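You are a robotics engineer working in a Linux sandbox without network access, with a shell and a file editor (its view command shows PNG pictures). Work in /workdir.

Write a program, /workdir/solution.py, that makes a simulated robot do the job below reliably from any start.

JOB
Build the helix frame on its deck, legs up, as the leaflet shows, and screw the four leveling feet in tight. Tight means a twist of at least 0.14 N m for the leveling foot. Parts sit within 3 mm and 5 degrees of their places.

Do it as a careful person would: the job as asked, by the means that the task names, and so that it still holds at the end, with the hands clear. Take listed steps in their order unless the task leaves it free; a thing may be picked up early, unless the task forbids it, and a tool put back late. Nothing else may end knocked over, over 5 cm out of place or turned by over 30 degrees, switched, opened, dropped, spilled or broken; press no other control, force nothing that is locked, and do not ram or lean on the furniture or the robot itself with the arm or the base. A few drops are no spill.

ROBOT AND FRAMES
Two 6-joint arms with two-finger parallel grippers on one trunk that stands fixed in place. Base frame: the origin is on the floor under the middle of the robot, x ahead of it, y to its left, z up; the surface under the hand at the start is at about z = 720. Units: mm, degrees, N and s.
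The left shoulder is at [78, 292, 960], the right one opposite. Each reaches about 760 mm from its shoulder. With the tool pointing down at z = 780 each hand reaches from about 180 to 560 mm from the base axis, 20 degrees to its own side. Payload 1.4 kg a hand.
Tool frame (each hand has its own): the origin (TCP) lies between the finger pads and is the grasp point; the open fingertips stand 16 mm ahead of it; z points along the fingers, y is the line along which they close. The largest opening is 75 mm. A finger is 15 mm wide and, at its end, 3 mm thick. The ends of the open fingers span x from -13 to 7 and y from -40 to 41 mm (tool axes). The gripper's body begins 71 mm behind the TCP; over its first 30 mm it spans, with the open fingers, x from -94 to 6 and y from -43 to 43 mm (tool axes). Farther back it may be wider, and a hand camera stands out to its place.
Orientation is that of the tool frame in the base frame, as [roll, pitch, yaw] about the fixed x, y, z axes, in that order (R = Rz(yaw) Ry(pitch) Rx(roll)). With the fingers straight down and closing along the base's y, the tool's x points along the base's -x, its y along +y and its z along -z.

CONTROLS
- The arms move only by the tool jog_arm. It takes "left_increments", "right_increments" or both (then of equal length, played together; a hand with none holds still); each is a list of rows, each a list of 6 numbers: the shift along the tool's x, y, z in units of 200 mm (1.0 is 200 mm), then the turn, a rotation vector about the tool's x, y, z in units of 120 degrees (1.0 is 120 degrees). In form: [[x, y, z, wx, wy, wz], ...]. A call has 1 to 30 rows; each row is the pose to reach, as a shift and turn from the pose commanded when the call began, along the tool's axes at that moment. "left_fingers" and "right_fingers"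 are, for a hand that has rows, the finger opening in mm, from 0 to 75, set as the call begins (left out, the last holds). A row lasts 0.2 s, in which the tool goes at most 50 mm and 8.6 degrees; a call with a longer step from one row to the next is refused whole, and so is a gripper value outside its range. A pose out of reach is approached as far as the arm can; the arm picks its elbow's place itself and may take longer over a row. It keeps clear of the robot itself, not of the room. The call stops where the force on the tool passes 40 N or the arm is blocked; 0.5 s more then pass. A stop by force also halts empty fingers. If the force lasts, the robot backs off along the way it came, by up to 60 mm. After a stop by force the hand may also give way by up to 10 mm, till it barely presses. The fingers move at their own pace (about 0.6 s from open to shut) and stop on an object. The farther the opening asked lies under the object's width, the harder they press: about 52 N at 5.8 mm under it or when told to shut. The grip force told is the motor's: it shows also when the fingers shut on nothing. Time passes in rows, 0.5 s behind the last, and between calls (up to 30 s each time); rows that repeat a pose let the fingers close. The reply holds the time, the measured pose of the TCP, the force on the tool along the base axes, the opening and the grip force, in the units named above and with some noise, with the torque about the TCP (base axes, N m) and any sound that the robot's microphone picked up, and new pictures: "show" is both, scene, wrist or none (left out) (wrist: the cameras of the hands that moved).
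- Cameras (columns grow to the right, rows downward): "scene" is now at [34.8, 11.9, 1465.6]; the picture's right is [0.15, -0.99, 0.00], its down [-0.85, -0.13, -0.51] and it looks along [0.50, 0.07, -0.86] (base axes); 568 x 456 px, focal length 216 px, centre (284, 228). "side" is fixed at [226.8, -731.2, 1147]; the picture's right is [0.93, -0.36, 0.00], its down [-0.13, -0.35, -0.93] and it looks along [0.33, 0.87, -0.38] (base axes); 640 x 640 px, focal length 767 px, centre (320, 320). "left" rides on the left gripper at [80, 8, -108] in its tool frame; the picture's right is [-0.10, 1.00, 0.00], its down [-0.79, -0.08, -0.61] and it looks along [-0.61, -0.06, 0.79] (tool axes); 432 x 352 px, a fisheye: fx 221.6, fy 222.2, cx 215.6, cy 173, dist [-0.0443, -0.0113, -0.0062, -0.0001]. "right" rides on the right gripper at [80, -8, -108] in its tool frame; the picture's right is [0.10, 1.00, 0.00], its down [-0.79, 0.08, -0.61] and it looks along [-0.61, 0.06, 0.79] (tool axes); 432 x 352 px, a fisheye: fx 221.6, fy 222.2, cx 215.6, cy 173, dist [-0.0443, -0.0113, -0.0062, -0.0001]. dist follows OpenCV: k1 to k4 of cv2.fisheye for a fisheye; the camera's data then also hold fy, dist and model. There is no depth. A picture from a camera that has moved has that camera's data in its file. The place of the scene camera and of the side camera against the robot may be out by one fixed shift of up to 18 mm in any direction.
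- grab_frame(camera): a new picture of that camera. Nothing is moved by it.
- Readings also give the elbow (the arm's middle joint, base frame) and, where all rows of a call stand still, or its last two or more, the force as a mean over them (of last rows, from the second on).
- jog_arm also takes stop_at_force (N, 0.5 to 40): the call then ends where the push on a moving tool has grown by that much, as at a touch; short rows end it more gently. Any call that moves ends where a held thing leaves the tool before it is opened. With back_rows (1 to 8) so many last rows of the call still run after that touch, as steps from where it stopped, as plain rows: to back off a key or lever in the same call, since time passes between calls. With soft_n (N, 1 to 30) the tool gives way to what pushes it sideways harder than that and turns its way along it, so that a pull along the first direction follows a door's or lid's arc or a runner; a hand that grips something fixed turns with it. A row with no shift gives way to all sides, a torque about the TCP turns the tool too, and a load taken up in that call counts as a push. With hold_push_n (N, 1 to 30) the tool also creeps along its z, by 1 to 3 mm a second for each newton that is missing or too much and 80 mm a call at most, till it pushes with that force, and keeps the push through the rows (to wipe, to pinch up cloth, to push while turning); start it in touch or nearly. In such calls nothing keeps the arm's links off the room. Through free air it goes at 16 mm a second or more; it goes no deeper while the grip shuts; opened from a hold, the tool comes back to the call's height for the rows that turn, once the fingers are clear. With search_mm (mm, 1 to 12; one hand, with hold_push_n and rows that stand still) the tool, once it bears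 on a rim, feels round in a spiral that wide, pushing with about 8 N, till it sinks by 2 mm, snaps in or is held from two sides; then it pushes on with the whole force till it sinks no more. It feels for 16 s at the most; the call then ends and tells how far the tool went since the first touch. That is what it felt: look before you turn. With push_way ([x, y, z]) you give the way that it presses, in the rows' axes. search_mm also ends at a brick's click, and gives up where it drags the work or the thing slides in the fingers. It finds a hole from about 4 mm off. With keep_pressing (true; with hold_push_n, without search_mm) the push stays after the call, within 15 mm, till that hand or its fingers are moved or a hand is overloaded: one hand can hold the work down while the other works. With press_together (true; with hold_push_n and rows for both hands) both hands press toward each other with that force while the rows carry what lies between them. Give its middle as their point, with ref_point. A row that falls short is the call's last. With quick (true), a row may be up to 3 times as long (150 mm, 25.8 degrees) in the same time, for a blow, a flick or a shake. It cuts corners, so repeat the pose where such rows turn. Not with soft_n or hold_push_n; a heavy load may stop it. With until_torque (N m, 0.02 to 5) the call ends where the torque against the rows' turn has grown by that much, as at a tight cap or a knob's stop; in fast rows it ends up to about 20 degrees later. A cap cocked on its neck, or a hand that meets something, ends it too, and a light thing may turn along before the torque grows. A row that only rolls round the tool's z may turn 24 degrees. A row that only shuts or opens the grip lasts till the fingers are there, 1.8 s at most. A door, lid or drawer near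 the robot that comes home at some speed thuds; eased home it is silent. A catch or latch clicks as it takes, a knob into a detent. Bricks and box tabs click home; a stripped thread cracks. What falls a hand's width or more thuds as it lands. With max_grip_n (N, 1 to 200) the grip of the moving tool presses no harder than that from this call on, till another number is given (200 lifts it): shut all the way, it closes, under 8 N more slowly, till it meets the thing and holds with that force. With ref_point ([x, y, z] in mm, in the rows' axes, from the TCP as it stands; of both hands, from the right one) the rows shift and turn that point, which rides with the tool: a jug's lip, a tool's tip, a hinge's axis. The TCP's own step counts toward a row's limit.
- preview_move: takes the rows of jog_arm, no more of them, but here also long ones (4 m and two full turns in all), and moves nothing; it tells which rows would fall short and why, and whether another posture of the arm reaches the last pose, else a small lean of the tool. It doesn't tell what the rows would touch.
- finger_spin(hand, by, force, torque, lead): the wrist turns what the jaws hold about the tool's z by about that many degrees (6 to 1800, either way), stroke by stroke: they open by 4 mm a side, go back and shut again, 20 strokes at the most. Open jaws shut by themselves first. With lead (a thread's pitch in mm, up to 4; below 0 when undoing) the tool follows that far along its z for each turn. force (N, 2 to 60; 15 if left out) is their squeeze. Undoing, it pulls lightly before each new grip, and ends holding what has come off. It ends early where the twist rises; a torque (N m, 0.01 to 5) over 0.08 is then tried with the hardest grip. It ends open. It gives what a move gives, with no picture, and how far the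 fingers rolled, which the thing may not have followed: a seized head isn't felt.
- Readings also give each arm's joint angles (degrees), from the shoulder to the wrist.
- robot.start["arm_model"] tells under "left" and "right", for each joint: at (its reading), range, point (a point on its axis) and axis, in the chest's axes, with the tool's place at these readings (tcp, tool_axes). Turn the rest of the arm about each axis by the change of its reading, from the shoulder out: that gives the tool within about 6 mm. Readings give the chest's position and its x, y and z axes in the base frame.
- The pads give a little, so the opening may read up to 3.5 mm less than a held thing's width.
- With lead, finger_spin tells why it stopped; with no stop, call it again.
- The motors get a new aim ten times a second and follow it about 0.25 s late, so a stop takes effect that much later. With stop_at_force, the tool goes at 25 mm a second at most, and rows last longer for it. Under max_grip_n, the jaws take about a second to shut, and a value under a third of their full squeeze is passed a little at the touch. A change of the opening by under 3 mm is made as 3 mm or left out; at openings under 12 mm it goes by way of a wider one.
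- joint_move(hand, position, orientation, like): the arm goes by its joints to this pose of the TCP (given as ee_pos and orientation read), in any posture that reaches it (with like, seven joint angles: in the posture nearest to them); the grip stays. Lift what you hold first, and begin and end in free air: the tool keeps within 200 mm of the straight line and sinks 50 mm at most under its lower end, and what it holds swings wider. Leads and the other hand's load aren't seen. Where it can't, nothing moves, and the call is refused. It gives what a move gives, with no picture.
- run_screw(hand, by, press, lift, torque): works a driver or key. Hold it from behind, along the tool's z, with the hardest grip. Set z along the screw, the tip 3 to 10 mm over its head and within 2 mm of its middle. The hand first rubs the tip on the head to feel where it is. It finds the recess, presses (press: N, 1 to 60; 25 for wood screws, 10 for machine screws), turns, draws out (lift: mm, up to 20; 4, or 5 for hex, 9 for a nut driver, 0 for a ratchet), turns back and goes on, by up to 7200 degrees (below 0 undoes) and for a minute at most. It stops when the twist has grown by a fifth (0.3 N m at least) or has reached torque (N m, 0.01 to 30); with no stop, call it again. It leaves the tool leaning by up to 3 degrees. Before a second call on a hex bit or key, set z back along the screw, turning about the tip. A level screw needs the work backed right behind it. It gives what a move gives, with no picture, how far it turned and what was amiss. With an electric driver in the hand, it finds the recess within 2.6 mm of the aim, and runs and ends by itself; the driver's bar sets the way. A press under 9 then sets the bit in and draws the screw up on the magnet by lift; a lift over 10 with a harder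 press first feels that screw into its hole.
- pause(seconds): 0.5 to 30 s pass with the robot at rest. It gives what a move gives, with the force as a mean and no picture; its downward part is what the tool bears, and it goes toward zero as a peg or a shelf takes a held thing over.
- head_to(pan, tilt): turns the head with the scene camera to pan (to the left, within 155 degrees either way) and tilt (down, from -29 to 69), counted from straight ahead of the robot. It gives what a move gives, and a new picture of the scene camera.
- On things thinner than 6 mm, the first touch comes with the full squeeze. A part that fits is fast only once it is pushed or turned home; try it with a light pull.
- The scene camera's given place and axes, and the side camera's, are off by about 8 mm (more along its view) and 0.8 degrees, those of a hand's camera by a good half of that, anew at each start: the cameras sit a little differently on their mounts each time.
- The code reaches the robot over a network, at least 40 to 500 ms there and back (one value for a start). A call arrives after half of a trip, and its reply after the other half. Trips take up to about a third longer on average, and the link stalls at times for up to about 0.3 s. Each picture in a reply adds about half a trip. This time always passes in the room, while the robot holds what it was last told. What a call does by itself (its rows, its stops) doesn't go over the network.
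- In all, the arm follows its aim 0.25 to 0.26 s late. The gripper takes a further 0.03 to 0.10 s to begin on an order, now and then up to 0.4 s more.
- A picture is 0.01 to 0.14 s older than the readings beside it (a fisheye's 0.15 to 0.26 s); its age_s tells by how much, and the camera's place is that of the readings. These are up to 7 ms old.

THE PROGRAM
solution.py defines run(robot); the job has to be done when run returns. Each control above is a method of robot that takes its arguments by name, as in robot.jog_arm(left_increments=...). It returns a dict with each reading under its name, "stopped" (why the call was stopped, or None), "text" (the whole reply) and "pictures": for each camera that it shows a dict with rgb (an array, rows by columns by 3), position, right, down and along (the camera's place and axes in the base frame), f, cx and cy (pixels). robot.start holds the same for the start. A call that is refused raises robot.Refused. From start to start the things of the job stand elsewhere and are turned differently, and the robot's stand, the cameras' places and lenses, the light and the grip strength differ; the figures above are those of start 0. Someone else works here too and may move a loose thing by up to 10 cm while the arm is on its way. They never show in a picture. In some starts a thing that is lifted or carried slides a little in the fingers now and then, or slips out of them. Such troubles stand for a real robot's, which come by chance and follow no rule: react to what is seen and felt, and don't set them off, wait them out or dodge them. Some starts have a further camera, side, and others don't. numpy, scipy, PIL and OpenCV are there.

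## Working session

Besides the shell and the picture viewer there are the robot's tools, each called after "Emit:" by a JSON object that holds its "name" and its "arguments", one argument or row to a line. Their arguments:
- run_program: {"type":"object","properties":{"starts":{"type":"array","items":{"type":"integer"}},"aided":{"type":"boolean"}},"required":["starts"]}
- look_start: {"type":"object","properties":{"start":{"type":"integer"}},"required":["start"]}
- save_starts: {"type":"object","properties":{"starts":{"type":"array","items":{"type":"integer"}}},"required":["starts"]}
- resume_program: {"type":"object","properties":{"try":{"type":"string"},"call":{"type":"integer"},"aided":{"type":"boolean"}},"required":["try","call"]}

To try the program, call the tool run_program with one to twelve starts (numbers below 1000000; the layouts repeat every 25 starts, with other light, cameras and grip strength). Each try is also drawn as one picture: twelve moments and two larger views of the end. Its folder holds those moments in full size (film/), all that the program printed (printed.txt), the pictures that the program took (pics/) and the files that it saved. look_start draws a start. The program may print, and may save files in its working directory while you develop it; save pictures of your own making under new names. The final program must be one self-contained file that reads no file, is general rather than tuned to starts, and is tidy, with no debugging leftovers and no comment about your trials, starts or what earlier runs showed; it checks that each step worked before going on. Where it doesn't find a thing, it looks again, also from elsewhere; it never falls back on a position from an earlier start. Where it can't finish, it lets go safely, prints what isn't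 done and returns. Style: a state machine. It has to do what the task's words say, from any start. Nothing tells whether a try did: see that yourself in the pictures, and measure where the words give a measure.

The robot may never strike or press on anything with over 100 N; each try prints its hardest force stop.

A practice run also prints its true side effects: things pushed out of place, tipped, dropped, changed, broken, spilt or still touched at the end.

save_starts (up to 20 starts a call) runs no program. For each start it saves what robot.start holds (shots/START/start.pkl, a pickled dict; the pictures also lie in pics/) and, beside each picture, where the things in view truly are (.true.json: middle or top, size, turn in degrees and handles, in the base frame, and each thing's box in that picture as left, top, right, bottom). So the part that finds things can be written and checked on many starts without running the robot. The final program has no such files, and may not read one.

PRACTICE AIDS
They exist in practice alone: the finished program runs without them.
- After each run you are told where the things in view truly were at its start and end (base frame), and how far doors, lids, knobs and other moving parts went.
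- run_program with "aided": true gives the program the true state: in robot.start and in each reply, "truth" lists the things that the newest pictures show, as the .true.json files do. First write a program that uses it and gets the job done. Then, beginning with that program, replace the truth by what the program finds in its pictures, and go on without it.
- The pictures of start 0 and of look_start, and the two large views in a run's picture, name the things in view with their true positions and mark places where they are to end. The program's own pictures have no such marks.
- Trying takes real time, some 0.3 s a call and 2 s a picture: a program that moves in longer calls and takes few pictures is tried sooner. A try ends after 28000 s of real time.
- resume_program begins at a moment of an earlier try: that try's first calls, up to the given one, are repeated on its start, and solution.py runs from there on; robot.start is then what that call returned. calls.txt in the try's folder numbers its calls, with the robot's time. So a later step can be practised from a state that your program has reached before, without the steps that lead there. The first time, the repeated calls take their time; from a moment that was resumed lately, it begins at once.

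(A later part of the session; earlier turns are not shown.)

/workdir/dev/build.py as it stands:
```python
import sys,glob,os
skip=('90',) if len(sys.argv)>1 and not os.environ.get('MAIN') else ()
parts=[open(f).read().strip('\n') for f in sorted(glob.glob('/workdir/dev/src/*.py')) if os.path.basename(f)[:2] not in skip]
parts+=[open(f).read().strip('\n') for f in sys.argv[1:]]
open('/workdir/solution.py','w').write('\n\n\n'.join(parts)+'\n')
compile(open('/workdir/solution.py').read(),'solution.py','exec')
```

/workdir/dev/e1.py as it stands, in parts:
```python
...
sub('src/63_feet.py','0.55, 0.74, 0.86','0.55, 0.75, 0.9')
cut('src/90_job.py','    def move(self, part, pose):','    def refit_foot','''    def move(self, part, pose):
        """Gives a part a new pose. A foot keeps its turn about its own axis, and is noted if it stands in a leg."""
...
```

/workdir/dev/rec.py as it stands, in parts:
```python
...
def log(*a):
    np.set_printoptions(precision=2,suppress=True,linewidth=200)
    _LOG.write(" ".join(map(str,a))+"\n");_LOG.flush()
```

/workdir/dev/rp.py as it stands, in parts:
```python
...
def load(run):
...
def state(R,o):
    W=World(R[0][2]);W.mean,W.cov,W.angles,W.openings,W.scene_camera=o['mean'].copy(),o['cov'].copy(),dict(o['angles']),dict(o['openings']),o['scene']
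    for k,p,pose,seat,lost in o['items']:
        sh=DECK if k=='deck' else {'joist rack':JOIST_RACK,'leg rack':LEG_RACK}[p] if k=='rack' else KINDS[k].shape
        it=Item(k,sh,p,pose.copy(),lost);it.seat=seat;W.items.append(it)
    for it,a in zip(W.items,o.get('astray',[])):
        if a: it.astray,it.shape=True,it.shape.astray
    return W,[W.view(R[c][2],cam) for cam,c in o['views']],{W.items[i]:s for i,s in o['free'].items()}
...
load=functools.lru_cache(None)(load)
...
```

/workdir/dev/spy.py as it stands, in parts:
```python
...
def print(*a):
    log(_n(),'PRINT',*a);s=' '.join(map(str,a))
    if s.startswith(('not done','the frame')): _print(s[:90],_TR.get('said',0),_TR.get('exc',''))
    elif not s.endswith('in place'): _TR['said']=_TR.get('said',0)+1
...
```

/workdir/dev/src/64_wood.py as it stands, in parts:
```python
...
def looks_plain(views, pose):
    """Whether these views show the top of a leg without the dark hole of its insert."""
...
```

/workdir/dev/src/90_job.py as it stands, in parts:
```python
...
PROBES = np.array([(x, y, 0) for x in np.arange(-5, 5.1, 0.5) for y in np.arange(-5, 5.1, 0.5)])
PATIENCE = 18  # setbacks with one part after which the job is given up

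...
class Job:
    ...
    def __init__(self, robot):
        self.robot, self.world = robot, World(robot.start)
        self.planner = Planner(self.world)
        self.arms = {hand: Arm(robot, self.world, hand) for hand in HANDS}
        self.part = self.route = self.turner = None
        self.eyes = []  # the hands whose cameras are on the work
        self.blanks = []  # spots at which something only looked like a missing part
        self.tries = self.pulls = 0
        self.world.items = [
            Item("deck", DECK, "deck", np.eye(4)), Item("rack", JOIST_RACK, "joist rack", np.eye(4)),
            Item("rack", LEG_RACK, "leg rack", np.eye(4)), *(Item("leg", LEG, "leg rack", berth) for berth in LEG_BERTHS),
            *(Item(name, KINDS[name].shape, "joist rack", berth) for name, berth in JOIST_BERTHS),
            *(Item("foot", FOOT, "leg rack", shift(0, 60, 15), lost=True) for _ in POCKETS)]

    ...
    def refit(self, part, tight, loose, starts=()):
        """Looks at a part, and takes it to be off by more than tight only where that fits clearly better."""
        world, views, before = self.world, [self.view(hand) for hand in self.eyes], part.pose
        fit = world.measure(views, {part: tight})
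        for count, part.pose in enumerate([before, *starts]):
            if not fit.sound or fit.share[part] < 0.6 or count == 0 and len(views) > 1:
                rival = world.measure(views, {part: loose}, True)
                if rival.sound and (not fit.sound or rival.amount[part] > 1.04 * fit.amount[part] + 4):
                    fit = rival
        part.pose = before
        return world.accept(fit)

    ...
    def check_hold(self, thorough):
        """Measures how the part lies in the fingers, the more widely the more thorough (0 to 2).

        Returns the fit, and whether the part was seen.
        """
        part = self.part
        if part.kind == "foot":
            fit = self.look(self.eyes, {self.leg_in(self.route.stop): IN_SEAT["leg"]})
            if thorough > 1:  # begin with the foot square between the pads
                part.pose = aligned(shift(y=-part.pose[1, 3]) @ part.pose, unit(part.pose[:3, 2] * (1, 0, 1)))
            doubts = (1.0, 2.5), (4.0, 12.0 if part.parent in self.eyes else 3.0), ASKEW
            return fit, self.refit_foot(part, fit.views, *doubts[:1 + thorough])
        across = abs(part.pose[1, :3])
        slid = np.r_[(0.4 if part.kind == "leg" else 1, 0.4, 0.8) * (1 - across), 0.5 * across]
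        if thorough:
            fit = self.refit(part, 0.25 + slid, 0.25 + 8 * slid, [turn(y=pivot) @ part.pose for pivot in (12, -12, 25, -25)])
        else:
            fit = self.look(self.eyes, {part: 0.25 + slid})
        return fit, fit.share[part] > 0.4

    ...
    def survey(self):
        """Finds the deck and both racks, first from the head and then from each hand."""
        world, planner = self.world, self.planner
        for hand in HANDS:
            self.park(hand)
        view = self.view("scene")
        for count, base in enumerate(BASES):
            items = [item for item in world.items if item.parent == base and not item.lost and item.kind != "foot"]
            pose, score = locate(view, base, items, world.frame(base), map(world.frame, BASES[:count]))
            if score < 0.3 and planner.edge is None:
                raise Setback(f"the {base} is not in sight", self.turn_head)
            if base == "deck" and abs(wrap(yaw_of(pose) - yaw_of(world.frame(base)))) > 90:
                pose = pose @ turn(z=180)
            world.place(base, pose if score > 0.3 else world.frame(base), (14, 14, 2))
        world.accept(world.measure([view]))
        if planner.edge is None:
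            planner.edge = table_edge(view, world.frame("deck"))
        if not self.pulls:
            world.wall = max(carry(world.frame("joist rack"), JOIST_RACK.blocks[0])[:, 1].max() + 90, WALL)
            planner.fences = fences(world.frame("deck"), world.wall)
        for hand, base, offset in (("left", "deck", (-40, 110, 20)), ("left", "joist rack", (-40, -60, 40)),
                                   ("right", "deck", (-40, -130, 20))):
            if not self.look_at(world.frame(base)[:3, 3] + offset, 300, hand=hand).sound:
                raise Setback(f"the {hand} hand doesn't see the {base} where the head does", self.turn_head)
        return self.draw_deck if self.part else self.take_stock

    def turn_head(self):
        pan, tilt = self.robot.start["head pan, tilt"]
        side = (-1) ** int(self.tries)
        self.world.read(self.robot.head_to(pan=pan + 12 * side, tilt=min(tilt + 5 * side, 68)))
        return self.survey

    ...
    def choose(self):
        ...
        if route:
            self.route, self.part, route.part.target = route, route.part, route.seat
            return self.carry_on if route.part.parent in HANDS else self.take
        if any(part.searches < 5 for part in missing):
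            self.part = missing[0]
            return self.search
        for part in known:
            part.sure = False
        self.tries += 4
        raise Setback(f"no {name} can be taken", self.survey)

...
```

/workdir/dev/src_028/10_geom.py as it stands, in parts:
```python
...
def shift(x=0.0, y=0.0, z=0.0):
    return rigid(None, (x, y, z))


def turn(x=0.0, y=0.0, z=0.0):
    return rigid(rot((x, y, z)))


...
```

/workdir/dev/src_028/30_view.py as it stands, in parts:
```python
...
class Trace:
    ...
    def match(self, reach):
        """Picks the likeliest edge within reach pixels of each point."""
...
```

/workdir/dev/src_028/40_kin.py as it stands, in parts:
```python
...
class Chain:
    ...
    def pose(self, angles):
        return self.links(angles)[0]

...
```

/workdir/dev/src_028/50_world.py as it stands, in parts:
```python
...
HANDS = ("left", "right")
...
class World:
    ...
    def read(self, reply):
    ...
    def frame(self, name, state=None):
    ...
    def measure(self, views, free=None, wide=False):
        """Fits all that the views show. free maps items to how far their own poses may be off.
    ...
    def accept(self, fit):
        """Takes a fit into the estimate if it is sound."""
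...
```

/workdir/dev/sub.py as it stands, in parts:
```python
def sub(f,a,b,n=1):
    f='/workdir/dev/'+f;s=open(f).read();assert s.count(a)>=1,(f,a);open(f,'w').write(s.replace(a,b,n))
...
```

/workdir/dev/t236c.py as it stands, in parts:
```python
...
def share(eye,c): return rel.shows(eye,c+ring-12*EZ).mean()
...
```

```bash
cd /workdir/dev; cat src/64_wood.py; cat q5.py; cat src/55_survey.py
```

```text
# ---------------------------------------------------------------- finding a stray joist or leg

def stray_wood(world, part, views):
    """Copies of these views that show the odds for pale wood where no other is known to be. That tells its colours."""
    blocks = [carry(world.pose(item), block) for item in world.items if item is not part and not item.lost and item.kind != "foot"
              for block in item.shape.blocks if np.ptp(block[:, 2]) > 10 or item.kind == "long joist"]
    pieces = [np.vstack(ends) for block in blocks for ends in itertools.pairwise(np.linspace(block[:4], block[4:], 9))]
    counts, strays = collections.defaultdict(lambda: np.zeros((2, 32, 32, 16))), [copy.copy(view) for view in views]
    for view in strays:
        known = np.zeros(view.open.shape, np.uint8)
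        for piece in pieces:
            if (carry(inv(view.pose), piece)[:, 2] > 0).all():
                cv2.fillConvexPoly(known, cv2.convexHull(np.rint(view.pixels(piece)).astype(np.int32)), 1)
        red, green, blue = np.log(view.image + 6).transpose(2, 0, 1)
        view.tones = np.clip([50 * (red - green) + 6, 22 * (red - blue) + 4, 6 * green - 18], 0, [[[31]], [[31]], [[15]]]).astype(int)
        spots = view.on_level(np.indices(known.shape)[::-1].transpose(1, 2, 0), TABLE)
        view.usable = view.open & ~ndimage.binary_dilation(known, iterations=2) & (np.linalg.norm(spots - view.pose[:3, 3], axis=-1) < 520)
        for count, mask in zip(counts[view.camera], (view.open & ndimage.binary_erosion(known, iterations=2), view.usable)):
            np.add.at(count, tuple(view.tones[:, mask]), 1)
    for view in strays:
        wood, rest = (ndimage.gaussian_filter(count, 0.7) / (count.sum() + 1) for count in counts[view.camera])
        odds = ((wood - rest - 5e-5) / (wood + rest + 5e-5))[tuple(view.tones)].astype(np.float32)
        view.odds = cv2.GaussianBlur(cv2.medianBlur(odds, 3), (0, 0), 0.7)
        view.image = np.dstack([100 + 14 * view.odds] * 3)
        view.odds = view.odds * view.usable
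    return strays


def fit_wood(world, part, views, pose, sigma):
    """The pose near the given one at which a joist or leg best fits these views, its score and the weight of evidence."""
    eyes = [inv(view.pose) for view in views]
    others = [(item.shape, world.pose(item)) for item in world.items if item is not part and not item.lost]
    middle = shift(*part.shape.middle)

    def place(x):
        return pose @ middle @ twist(x) @ inv(middle)

    def layout(x):
        return [[(part.shape, eye @ place(x), 1.0), *((shape, eye @ at, 0.0) for shape, at in others)] for eye in eyes]

    fit = Fit(views, layout, sigma).search(reach=16, seeds=3)
    share, amount = fit.support()
    return place(fit.x), 1.5 * share * min(1.0, amount / 60), sum((t.trust * t.good * t.quality).sum() for _, t in fit.traces)


def find_wood(world, part, views, relief, centre, radius, hints=()):
    """Poses and scores, best first, of a joist or leg that covers pale wood where none is known to be, near a point."""
    strays, rng, size = stray_wood(world, part, views), np.random.default_rng(0), np.ptp(part.shape.boxes[0], axis=0)
    along = size == size.max()
    body = np.stack(np.meshgrid(*[np.linspace(-0.42, 0.42, 1 + int(n ** 0.5 / 1.5)) * n for n in size]), -1).reshape(-1, 3)

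    def odds(points):
        return np.array([view.sample(view.pixels(points), view.odds) for view in strays])

    def rate(poses):
        points = carry_all(poses, body)
        areas = [abs(lengthen(view.pose[:3, 3] - poses[:, :3, 3])[:, None] @ poses[:, :3, :3])[:, 0] @ (size.min() / size) for view in views]
        gaps = relief.above(points, -4)
        return (odds(points).mean(2) * areas).sum(0) - 0.03 * (gaps.min(1) - 8).clip(0) + 0.03 * gaps.clip(None, 0).mean(1)

    spots = np.r_[centre[:2], TABLE] + rng.uniform((-radius, -radius, 4), (radius, radius, 80), (60000, 3))
    spots = spots[np.argsort(0.01 * abs(relief.above(spots) - 10) - odds(spots).sum(0))[:600]]
    starts = list(hints)
    for lie in (np.eye(4), turn(x=90)):
        poses = np.array([planar(*spot, yaw) @ lie for spot in spots for yaw in rng.uniform(0, 180, 5)])
        for scale, kept in ((1.0, 50), (1.0, 30), (0.6, 20), (0.4, 20), (0.25, 20), (0, 1)):
            poses = np.repeat(poses[np.argsort(-rate(poses))[:kept]], 30, axis=0)
            noise = rng.normal(size=(2, len(poses), 3)) * scale * (np.arange(len(poses)) % 30 > 0)[:, None]
            poses[:, :3, 3] += (poses[:, :3, :3] @ (noise[0] * (4 + size / 12))[..., None])[..., 0]
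            poses[:, :3, :3] = poses[:, :3, :3] @ Rotation.from_rotvec(noise[1] * (8 / size.max() + 0.04 + 0.2 * along)).as_matrix()
        starts.append(poses[0] @ shift(*-part.shape.middle))

    def refine(start):
        pose, score, weight = fit_wood(world, part, strays + views, start, np.r_[5, 5, 5, 3 + 9 * along])
        buried = relief.above(carry(pose, body + part.shape.middle)) < -3
        return pose, score * (buried.mean() < 0.5), weight

    found = []
    for changes in ((np.eye(4), part.shape.overturn), [shift(*along * size * share) for share in (-0.14, -0.07, 0.07, 0.14)]):
        found = sorted(found + [refine(start @ step) for start in starts for step in changes], key=lambda entry: -entry[2] * entry[1] ** 0.5)
        starts = [found[0][0]]
    return [entry[:2] for entry in found]


def looks_plain(views, pose):
    """Whether these views show the top of a leg without the dark hole of its insert."""
    ring, contrasts = 6.7 * spokes(pose[None, :3, 2], EX + EY)[0], []
    for patch in patches_of(views, pose[:3, 3]):
        insert, hole = (patch.at(patch.shine, scale * ring @ patch.axes) for scale in (1, 0.25))
        if patch.axes[:, 2] @ pose[:3, 2] < -0.3 and np.isfinite(hole + insert).mean() > 0.6:
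            contrasts.append(np.nanmedian(insert) - np.nanmedian(hole))
    return contrasts
from rp import *
import re
for d in sorted(glob.glob('/workdir/runs/028_start*'))[int(sys.argv[1])::2]:
    R,O=load(d);L=open(d+'/log.txt').read().split('\n');out=[];st=None;done=set()
    for l in L:
        if ' == ' in l[:10]: st=l.split()[2]
        m=re.match(r'(\d+) look .*\| leg .* tilt (\d+)/(\d+)',l)
        if m and st=='bring' and m[1] not in done:
            done.add(m[1]);n=int(m[1]);k=max(k for k,o in enumerate(O) if o['n']==n);W,V,F=state(R,O[k]);part=next(i for i in W.items if i.kind=='leg' and i.parent in HANDS)
            nxt=state(R,O[k+1])[0];p2=nxt.items[W.items.index(part)].pose
            part.pose=p2 if (p2[:3,2]@part.pose[:3,2])>0 else p2@part.shape.overturn
            W.accept(W.measure(V))
            out.append(f"{m[2]}:"+','.join('%.2f'%c for c in looks_plain(V,W.pose(part))))
    print(d[-3:],*out,flush=True);load.cache_clear()
# ---------------------------------------------------------------- finding things in the scene picture

CELL = 4.0
GRID = np.stack(np.meshgrid(np.arange(120, 900, CELL), np.arange(-720, 720, CELL), indexing="ij"), -1)
OUTLINES = {"deck": (330, 270), "joist rack": (340, 250), "leg rack": (280, 200)}


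def top_view(view, z):
    """The picture as from straight above the level z, with grey things made grey."""
    pixels = view.pixels(np.dstack([GRID, np.full(GRID.shape[:2], z)]))
    image = view.sample(pixels) + 1.0
    middle = image[(abs(GRID[..., 0] - 620) < 270) & (abs(GRID[..., 1]) < 420)]
    middle = middle[middle.sum(1) > 0.6 * np.median(middle.sum(1))]
    warmth = middle[:, 0] / middle[:, 2]
    return image / np.median(middle[warmth < np.percentile(warmth, 45)], axis=0), view.clear(pixels)


def woodiness(image):
    return np.clip(((image[..., 0] - image[..., 2]) / image.sum(2) - 0.05) / 0.07, 0, 1).astype(np.float32)


def rectangles(wood, size, count):
    """The poses at which a rectangle of this size best covers wood and little of what is round it."""
    offsets = np.stack(np.meshgrid(*[np.arange(-58, 59) * CELL] * 2, indexing="ij"), -1)
    yaws, scores = np.arange(-90, 90, 5), []
    for yaw in yaws:
        outside = (abs(offsets @ rot((0, 0, yaw))[:2, :2]) - np.array(size) / 2).max(2)
        inner, ring = outside < 0, (outside >= 0) & (outside < 14)
        kernel = (inner / inner.sum() - 0.7 * ring / ring.sum()).astype(np.float32)
        scores.append(cv2.filter2D(wood, -1, kernel, borderType=cv2.BORDER_CONSTANT))
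    scores, found = np.array(scores), []
    for _ in range(count):
        k, i, j = np.unravel_index(scores.argmax(), scores.shape)
        found.append(planar(*GRID[i, j], TABLE, yaws[k]))
        scores[np.ix_(abs(wrap(yaws - yaws[k], 180)) < 25, abs(GRID[:, 0, 0] - GRID[i, j, 0]) < 35,
                      abs(GRID[0, :, 1] - GRID[i, j, 1]) < 35)] = -1
    return found


def locate(view, base, items, last, rivals):
    """The pose of the deck or a rack that carries these items, and how well it fits. It keeps off the poses rivals."""
    image, clear = top_view(view, TABLE + 12)
    eye, best, wood = inv(view.pose), (0.0, None), np.where(clear, woodiness(image), np.float32(0.5))
    for rival in rivals:
        wood[np.linalg.norm(GRID - rival[:2, 3], axis=-1) < 125] = -1
    for guess in [*rectangles(wood, OUTLINES[base], 9), last]:
        for start in (guess, guess @ turn(z=180))[:1 if base == "deck" else 2]:
            def place(x):
                return start @ planar(x[0], x[1], x[2], x[3])

            def layout(x):
                return [[(item.shape, eye @ place(x) @ item.pose, 1.0) for item in items]]

            fit = Fit([view], layout, [14, 14, 4, 3]).search(reach=14, seeds=2, draws=600)
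            share, amount = fit.support()
            inner = [t.good.mean() for _, t in fit.traces if len(t.good) > 20]
            score = min(share, np.mean(inner or [0])) * min(1.0, amount / 60)
            if score > best[0]:
                best = score, place(fit.x)
    return best[1], best[0]


def table_edge(view, deck):
    """How far ahead of the robot the table begins, in front of the deck."""
    image, clear = top_view(view, TABLE)
    corners = carry(deck, [(x, y, 0) for x in (-165, 165) for y in (-135, 135)])
    near = int((corners[:, 0].min() - 14 - GRID[0, 0, 0]) / CELL)
    columns = abs(GRID[0, :, 1] - deck[1, 3]) < 110
    strip = np.median(image[near::-1, columns], axis=1)
    level = np.median(strip[:3], axis=0)
    other = (abs(np.log(strip / level)).max(1) > 0.3) | ~clear[near::-1, columns].any(1)
    return GRID[near, 0, 0] - CELL * (other.argmax() if other.any() else near) + CELL / 2
```

```bash
cd /workdir/dev; cat > q5.py <<'EOF'
from rp import *
import re
for d in sorted(glob.glob('/workdir/runs/028_start*'))[int(sys.argv[1])::2]:
    R,O=load(d);L=open(d+'/log.txt').read().split('\n');out=[];st=None;done=set()
    for l in L:
        if ' == ' in l[:10]: st=l.split()[2]
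        m=re.match(r'(\d+) look .*\| leg .* tilt (\d+)/(\d+)',l)
        if m and st=='bring' and m[1] not in done:
            done.add(m[1]);n=int(m[1]);k=max(k for k,o in enumerate(O) if o['n']==n);W,V,F=state(R,O[k]);part=next((i for i in W.items if i.kind=='leg' and i.parent in HANDS),None)
            if part is None: continue
            nxt=state(R,O[k+1])[0];p2=nxt.items[W.items.index(part)].pose
            part.pose=p2 if (p2[:3,2]@part.pose[:3,2])>0 else p2@part.shape.overturn
            W.accept(W.measure(V))
            out.append(f"{n}/{m[2]}:"+','.join('%.2f'%c for c in looks_plain(V,W.pose(part))))
    print(d[-3:],*out,flush=True);load.cache_clear()
EOF
(timeout 150 python3 q5.py 0 > /tmp/q0.txt 2>&1 & timeout 150 python3 q5.py 1 > /tmp/q1.txt 2>&1; wait); cat /tmp/q0.txt /tmp/q1.txt
```

```text
250
253 195/0: 214/2:0.59 233/1: 254/1:0.18
257 161/1: 181/1:0.55 200/1:0.47 219/1:0.24
260 162/2: 181/1:0.69 222/1: 237/1:0.38 258/1:0.23
264 158/1: 213/1:0.21 234/2:0.85 238/6:0.99 269/1:0.38
268 170/0: 190/1: 206/1:0.26 225/1:0.41
251 180/1: 237/1:0.51 258/1: 279/1:0.73
255 188/1: 200/0:1.02 290/179:-0.14 307/0: 329/2: 349/0:0.21
259 160/1: 182/1:0.62 201/0:0.17 254/1:0.72 267/2:0.27
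262 156/1: 177/1: 219/1:3.03 241/1:0.38
266 284/1: 306/1:1.17 363/179: 411/9:0.36 428/179: 473/2:0.70 494/1:0.09
273 207/1: 228/2: 245/2:0.99 265/1:0.76
```

```bash
cd /workdir/dev; cat q4.py; cat > /tmp/e.py <<'EOF'
from sub import sub
s=open('src/64_wood.py').read()
s=s[:s.index('\n\ndef looks_plain')]
open('src/64_wood.py','w').write(s)
f='src/90_job.py'
sub(f,'''PATIENCE = 18''','''CONVINCING = {"deck": 0.6, "joist rack": 0.68, "leg rack": 0.5}  # the scores above which these are taken to be found
PATIENCE = 20''')
sub(f,'self.tries = self.pulls = 0','self.tries = self.pulls = self.head_turns = 0')
sub(f,'''            if score < 0.3 and planner.edge is None:
''','''            found = score > max(CONVINCING[base] - 0.07 * self.head_turns, 0.3)
            if not found and planner.edge is None:
''')
sub(f,'pose if score > 0.3 else world.frame(base)','pose if found else world.frame(base)')
sub(f,'''        side = (-1) ** int(self.tries)
''','''        self.head_turns += 1
        side = (-1) ** self.head_turns
''')
sub(f,'''            if not fit.sound or fit.share[part] < 0.6 or count == 0 and len(views) > 1:
''','''            if not fit.sound or fit.share[part] < (0.8 if part.failures[False] else 0.66) or count == 0 and len(views) > 1:
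''')
sub(f,'''            fit = self.refit(part, 0.25 + slid, 0.25 + 8 * slid, [turn(y=pivot) @ part.pose for pivot in (12, -12, 25, -25)])
''','''            slides = [part.pose @ shift(x=way) for way in (8, -8) if part.kind != "leg"]
            fit = self.refit(part, 0.25 + slid, 0.25 + 8 * slid, slides + [turn(y=pivot) @ part.pose for pivot in (12, -12, 25, -25)])
''')
sub(f,'self.tries += 4','self.tries += 3')
EOF
PYTHONPATH=. python3 - < /tmp/e.py; diff src_028/90_job.py src/90_job.py; grep -n "failures" src/*.py; cat q3.py
```

```text
from rp import *
R,O=load('028_start266')
for n in (119,123,151,180,208):
    o=next(o for o in O if o['n']==n and o['free']);W,V,F=state(R,o);part=list(F)[0];before=part.pose
    across=abs(part.pose[1,:3]);slid=np.r_[(1,0.4,0.8)*(1-across),0.5*across];out=[]
    for name,start,sig,wide in [('t',before,.25+slid,False),('w',before,.25+8*slid,True)]+[(f'x{x}',before@shift(x=x),.25+8*slid,True) for x in (-8,8)]+[(f'tx{x}',before@shift(x=x),.25+2*slid,False) for x in (-10,-5,5,10)]:
        part.pose=start;f=W.measure(V,{part:sig},wide);m,c=W.mean.copy(),W.cov.copy();W.accept(f);out.append(f'{name} {f.share[part]:.2f}/{f.amount[part]:.0f} {(inv(before)@part.pose)[0,3]:.1f}');W.mean,W.cov=m,c
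    print(n,' | '.join(out))
ims=[]
for run,ns in (('028_start266',(363,377,411,428,441)),('028_start255',(290,))):
    R,O=load(run)
    for n in ns:
        o=next(o for o in O if o['n']==n and o['free']);W,V,F=state(R,o);part=list(F)[0];W.accept(W.measure(V,F,True))
        for v in V:
            c=v.pixels(W.pose(part)[:3,3]);im=cv2.resize(cv2.getRectSubPix(np.ascontiguousarray(v.rgb[:,:,::-1]),(80,80),tuple(map(float,c))),None,fx=2,fy=2);cv2.putText(im,str(n),(2,12),0,.4,(0,255,255),1);ims.append(im)
sheet(ims,6)
13c13,14
< PATIENCE = 18  # setbacks with one part after which the job is given up
---
> CONVINCING = {"deck": 0.6, "joist rack": 0.68, "leg rack": 0.5}  # the scores above which these are taken to be found
> PATIENCE = 20  # setbacks with one part after which the job is given up
51c52
<         self.tries = self.pulls = 0
---
>         self.tries = self.pulls = self.head_turns = 0
189c190
<             if not fit.sound or fit.share[part] < 0.6 or count == 0 and len(views) > 1:
---
>             if not fit.sound or fit.share[part] < (0.8 if part.failures[False] else 0.66) or count == 0 and len(views) > 1:
246c247,248
<             fit = self.refit(part, 0.25 + slid, 0.25 + 8 * slid, [turn(y=pivot) @ part.pose for pivot in (12, -12, 25, -25)])
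---
>             slides = [part.pose @ shift(x=way) for way in (8, -8) if part.kind != "leg"]
>             fit = self.refit(part, 0.25 + slid, 0.25 + 8 * slid, slides + [turn(y=pivot) @ part.pose for pivot in (12, -12, 25, -25)])
351c353
<         for base in BASES:
---
>         for count, base in enumerate(BASES):
353,354c355,357
<             pose, score = locate(view, base, items)
<             if score < 0.3 and planner.edge is None:
---
>             pose, score = locate(view, base, items, world.frame(base), map(world.frame, BASES[:count]))
>             found = score > max(CONVINCING[base] - 0.07 * self.head_turns, 0.3)
>             if not found and planner.edge is None:
358c361
<             world.place(base, pose if score > 0.3 else world.frame(base), (14, 14, 2))
---
>             world.place(base, pose if found else world.frame(base), (14, 14, 2))
373c376,377
<         side = (-1) ** int(self.tries)
---
>         self.head_turns += 1
>         side = (-1) ** self.head_turns
456c460
<         self.tries += 4
---
>         self.tries += 3
src/50_world.py:32:        self.failures = collections.Counter()  # how often, in this grasp, it failed to be seated or handed over
src/65_plan.py:200:                toll = 12 * passed + 10 * (stop != seat) + 12 * part.failures[passed]
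src/65_plan.py:242:        taker, rng = other(giver), np.random.default_rng(part.failures[True])
src/90_job.py:103:        part.seat, part.width, part.failures = None, arm.opening, collections.Counter()
src/90_job.py:116:        part.seat, part.shunned, part.failures = None, 0.0, collections.Counter()
src/90_job.py:190:            if not fit.sound or fit.share[part] < (0.8 if part.failures[False] else 0.66) or count == 0 and len(views) > 1:
src/90_job.py:509:        part.failures[True] += 1
src/90_job.py:577:        part.failures[False] += 1
from rp import *
import time
for d in (sorted(glob.glob('/workdir/runs/028_start*'))+sorted(glob.glob('/workdir/runs/025_start*')))[int(sys.argv[1])::2]:
    R,O=load(d);prev=None
    for k,o in enumerate(O):
        if o['views'][0][0]!='scene': continue
        W,V,F=state(R,o);ref=state(R,O[k+3])[0];Wp=state(R,O[k-1])[0] if k else World(R[0][2]);t0=time.process_time();out=[];got=[]
        for b in BASES:
            items=[i for i in W.items if i.parent==b and not i.lost and i.kind!='foot']
            p,s=locate(V[0],b,items,Wp.frame(b),got);got.append(p);g=gap(ref.frame(b),p)
            out.append('%.2f(%.0f,%.0f)'%(s,norm(g[:2]),wrap(g[5],180 if b=='deck' else 360)))
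        print(d[-3:],o['n'],*out,'%.0fs'%(time.process_time()-t0),flush=True)
    load.cache_clear()
```

```bash
cd /workdir/dev; cat > /tmp/e.py <<'EOF'
from sub import sub
f='src/90_job.py'
sub(f,'0.07 * self.head_turns, 0.3)','0.05 * self.head_turns - 0.02 * self.tries, 0.3)')
EOF
PYTHONPATH=. python3 - < /tmp/e.py; (python3 mock.py 0 5 20 > /tmp/m1.txt 2>&1 & python3 mock.py 1 3 22 > /tmp/m2.txt 2>&1; wait); tail -n 12 /tmp/m1.txt /tmp/m2.txt; awk 'length>150{print FILENAME": "FNR}' src/*.py
```

```text
==> /tmp/m1.txt <==
0 t=1430 calls=663 pics=371 cpu=23 lL16 lL16 lL16 cL14 cL14 cL14 gL7 gR13 gR15 gR16 fL12 fR14 fR16 fR16 {} [('choose', 7), ('bring', 6), ('spin', 2)] []
5 t=1509 calls=690 pics=386 cpu=28 lL16 lL16 lL16 cL11 cL14 cL14 gRr7 gL16 gR13 gR15 gR16 fRp4H fR10 fR15 fR16 {} [('choose', 9), ('bring', 7), ('spin', 2)] []
20 t=1542 calls=722 pics=405 cpu=26 lLr-4 lR6 lL14 lL16 cLr5 cR15 cL12 cL13 gR13 gR15 gR10 gR16 fR10 fR13 fR15 fR16 {'bring swung': 4} [('bring', 7), ('choose', 7), ('take', 3)] []

==> /tmp/m2.txt <==
1 t=1632 calls=754 pics=417 cpu=27 lLr5 lR16 lL14 lL16 cLr0 cR10 cL13 cL14 gR13 gR15 gR10 gR16 fRp-0H fRp4H fR13 fR15 {} [('choose', 9), ('bring', 6), ('hand_over', 2)] []
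3 t=1477 calls=693 pics=388 cpu=23 lR8 lL14 lL15 cLr5 cR15 cL12 cL14 gR8 gR13 gR16 gR16 fR10 fR10 fR16 fR16 {} [('bring', 7), ('choose', 6), ('spin', 2)] []
22 t=1561 calls=703 pics=391 cpu=32 lR14 lL15 lL16! cLr6 cR16 cLr6 cR16 cL15 gR13 gR15 gR16 gR16 fRp2H fRp4H fR12 fR16 {'bring swung': 3} [('choose', 10), ('bring', 7), ('hand_over', 3)] []
```

```bash
cd /workdir/dev; rm -rf src_029; cp -r src src_029; python3 build.py; cd ..; grep -c "inject\|pickle\|open(" solution.py; wc -l solution.py; python3 -m pyflakes solution.py 2>&1 | head; python3 -c "import ast;ast.parse(open('solution.py').read())"; head -30 solution.py; tail -5 solution.py; cp solution.py dev/solution_029.py; ls runs | tail -3
```

```text
0
2736 solution.py
python3.13: No module named pyflakes
import collections
import copy
import functools
import itertools
import math

import cv2
import numpy as np
from scipy import ndimage
from scipy.spatial import cKDTree, distance
from scipy.spatial.transform import Rotation

# ---------------------------------------------------------------- geometry

EX, EY, EZ = np.eye(3)


def rot(vector):
    """Rotation matrix of a rotation vector given in degrees."""
    return cv2.Rodrigues(np.radians(np.asarray(vector, float)))[0]


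def rotvec(matrix):
    """Rotation vector, in degrees, of a rotation matrix."""
    m = matrix
    v = np.array([m[2, 1] - m[1, 2], m[0, 2] - m[2, 0], m[1, 0] - m[0, 1]]) / 2
    sine, cosine = norm(v), (np.trace(m) - 1) / 2
    if sine < 1e-6:
        return np.degrees(v if cosine > 0 else cv2.Rodrigues(np.ascontiguousarray(m))[0].ravel())
    return v / sine * math.degrees(math.atan2(sine, cosine))
        print(f"not done: {undone}" if undone else "the frame is built and its feet are tight")


def run(robot):
    Job(robot).run()
028_start266
028_start268
028_start273
```

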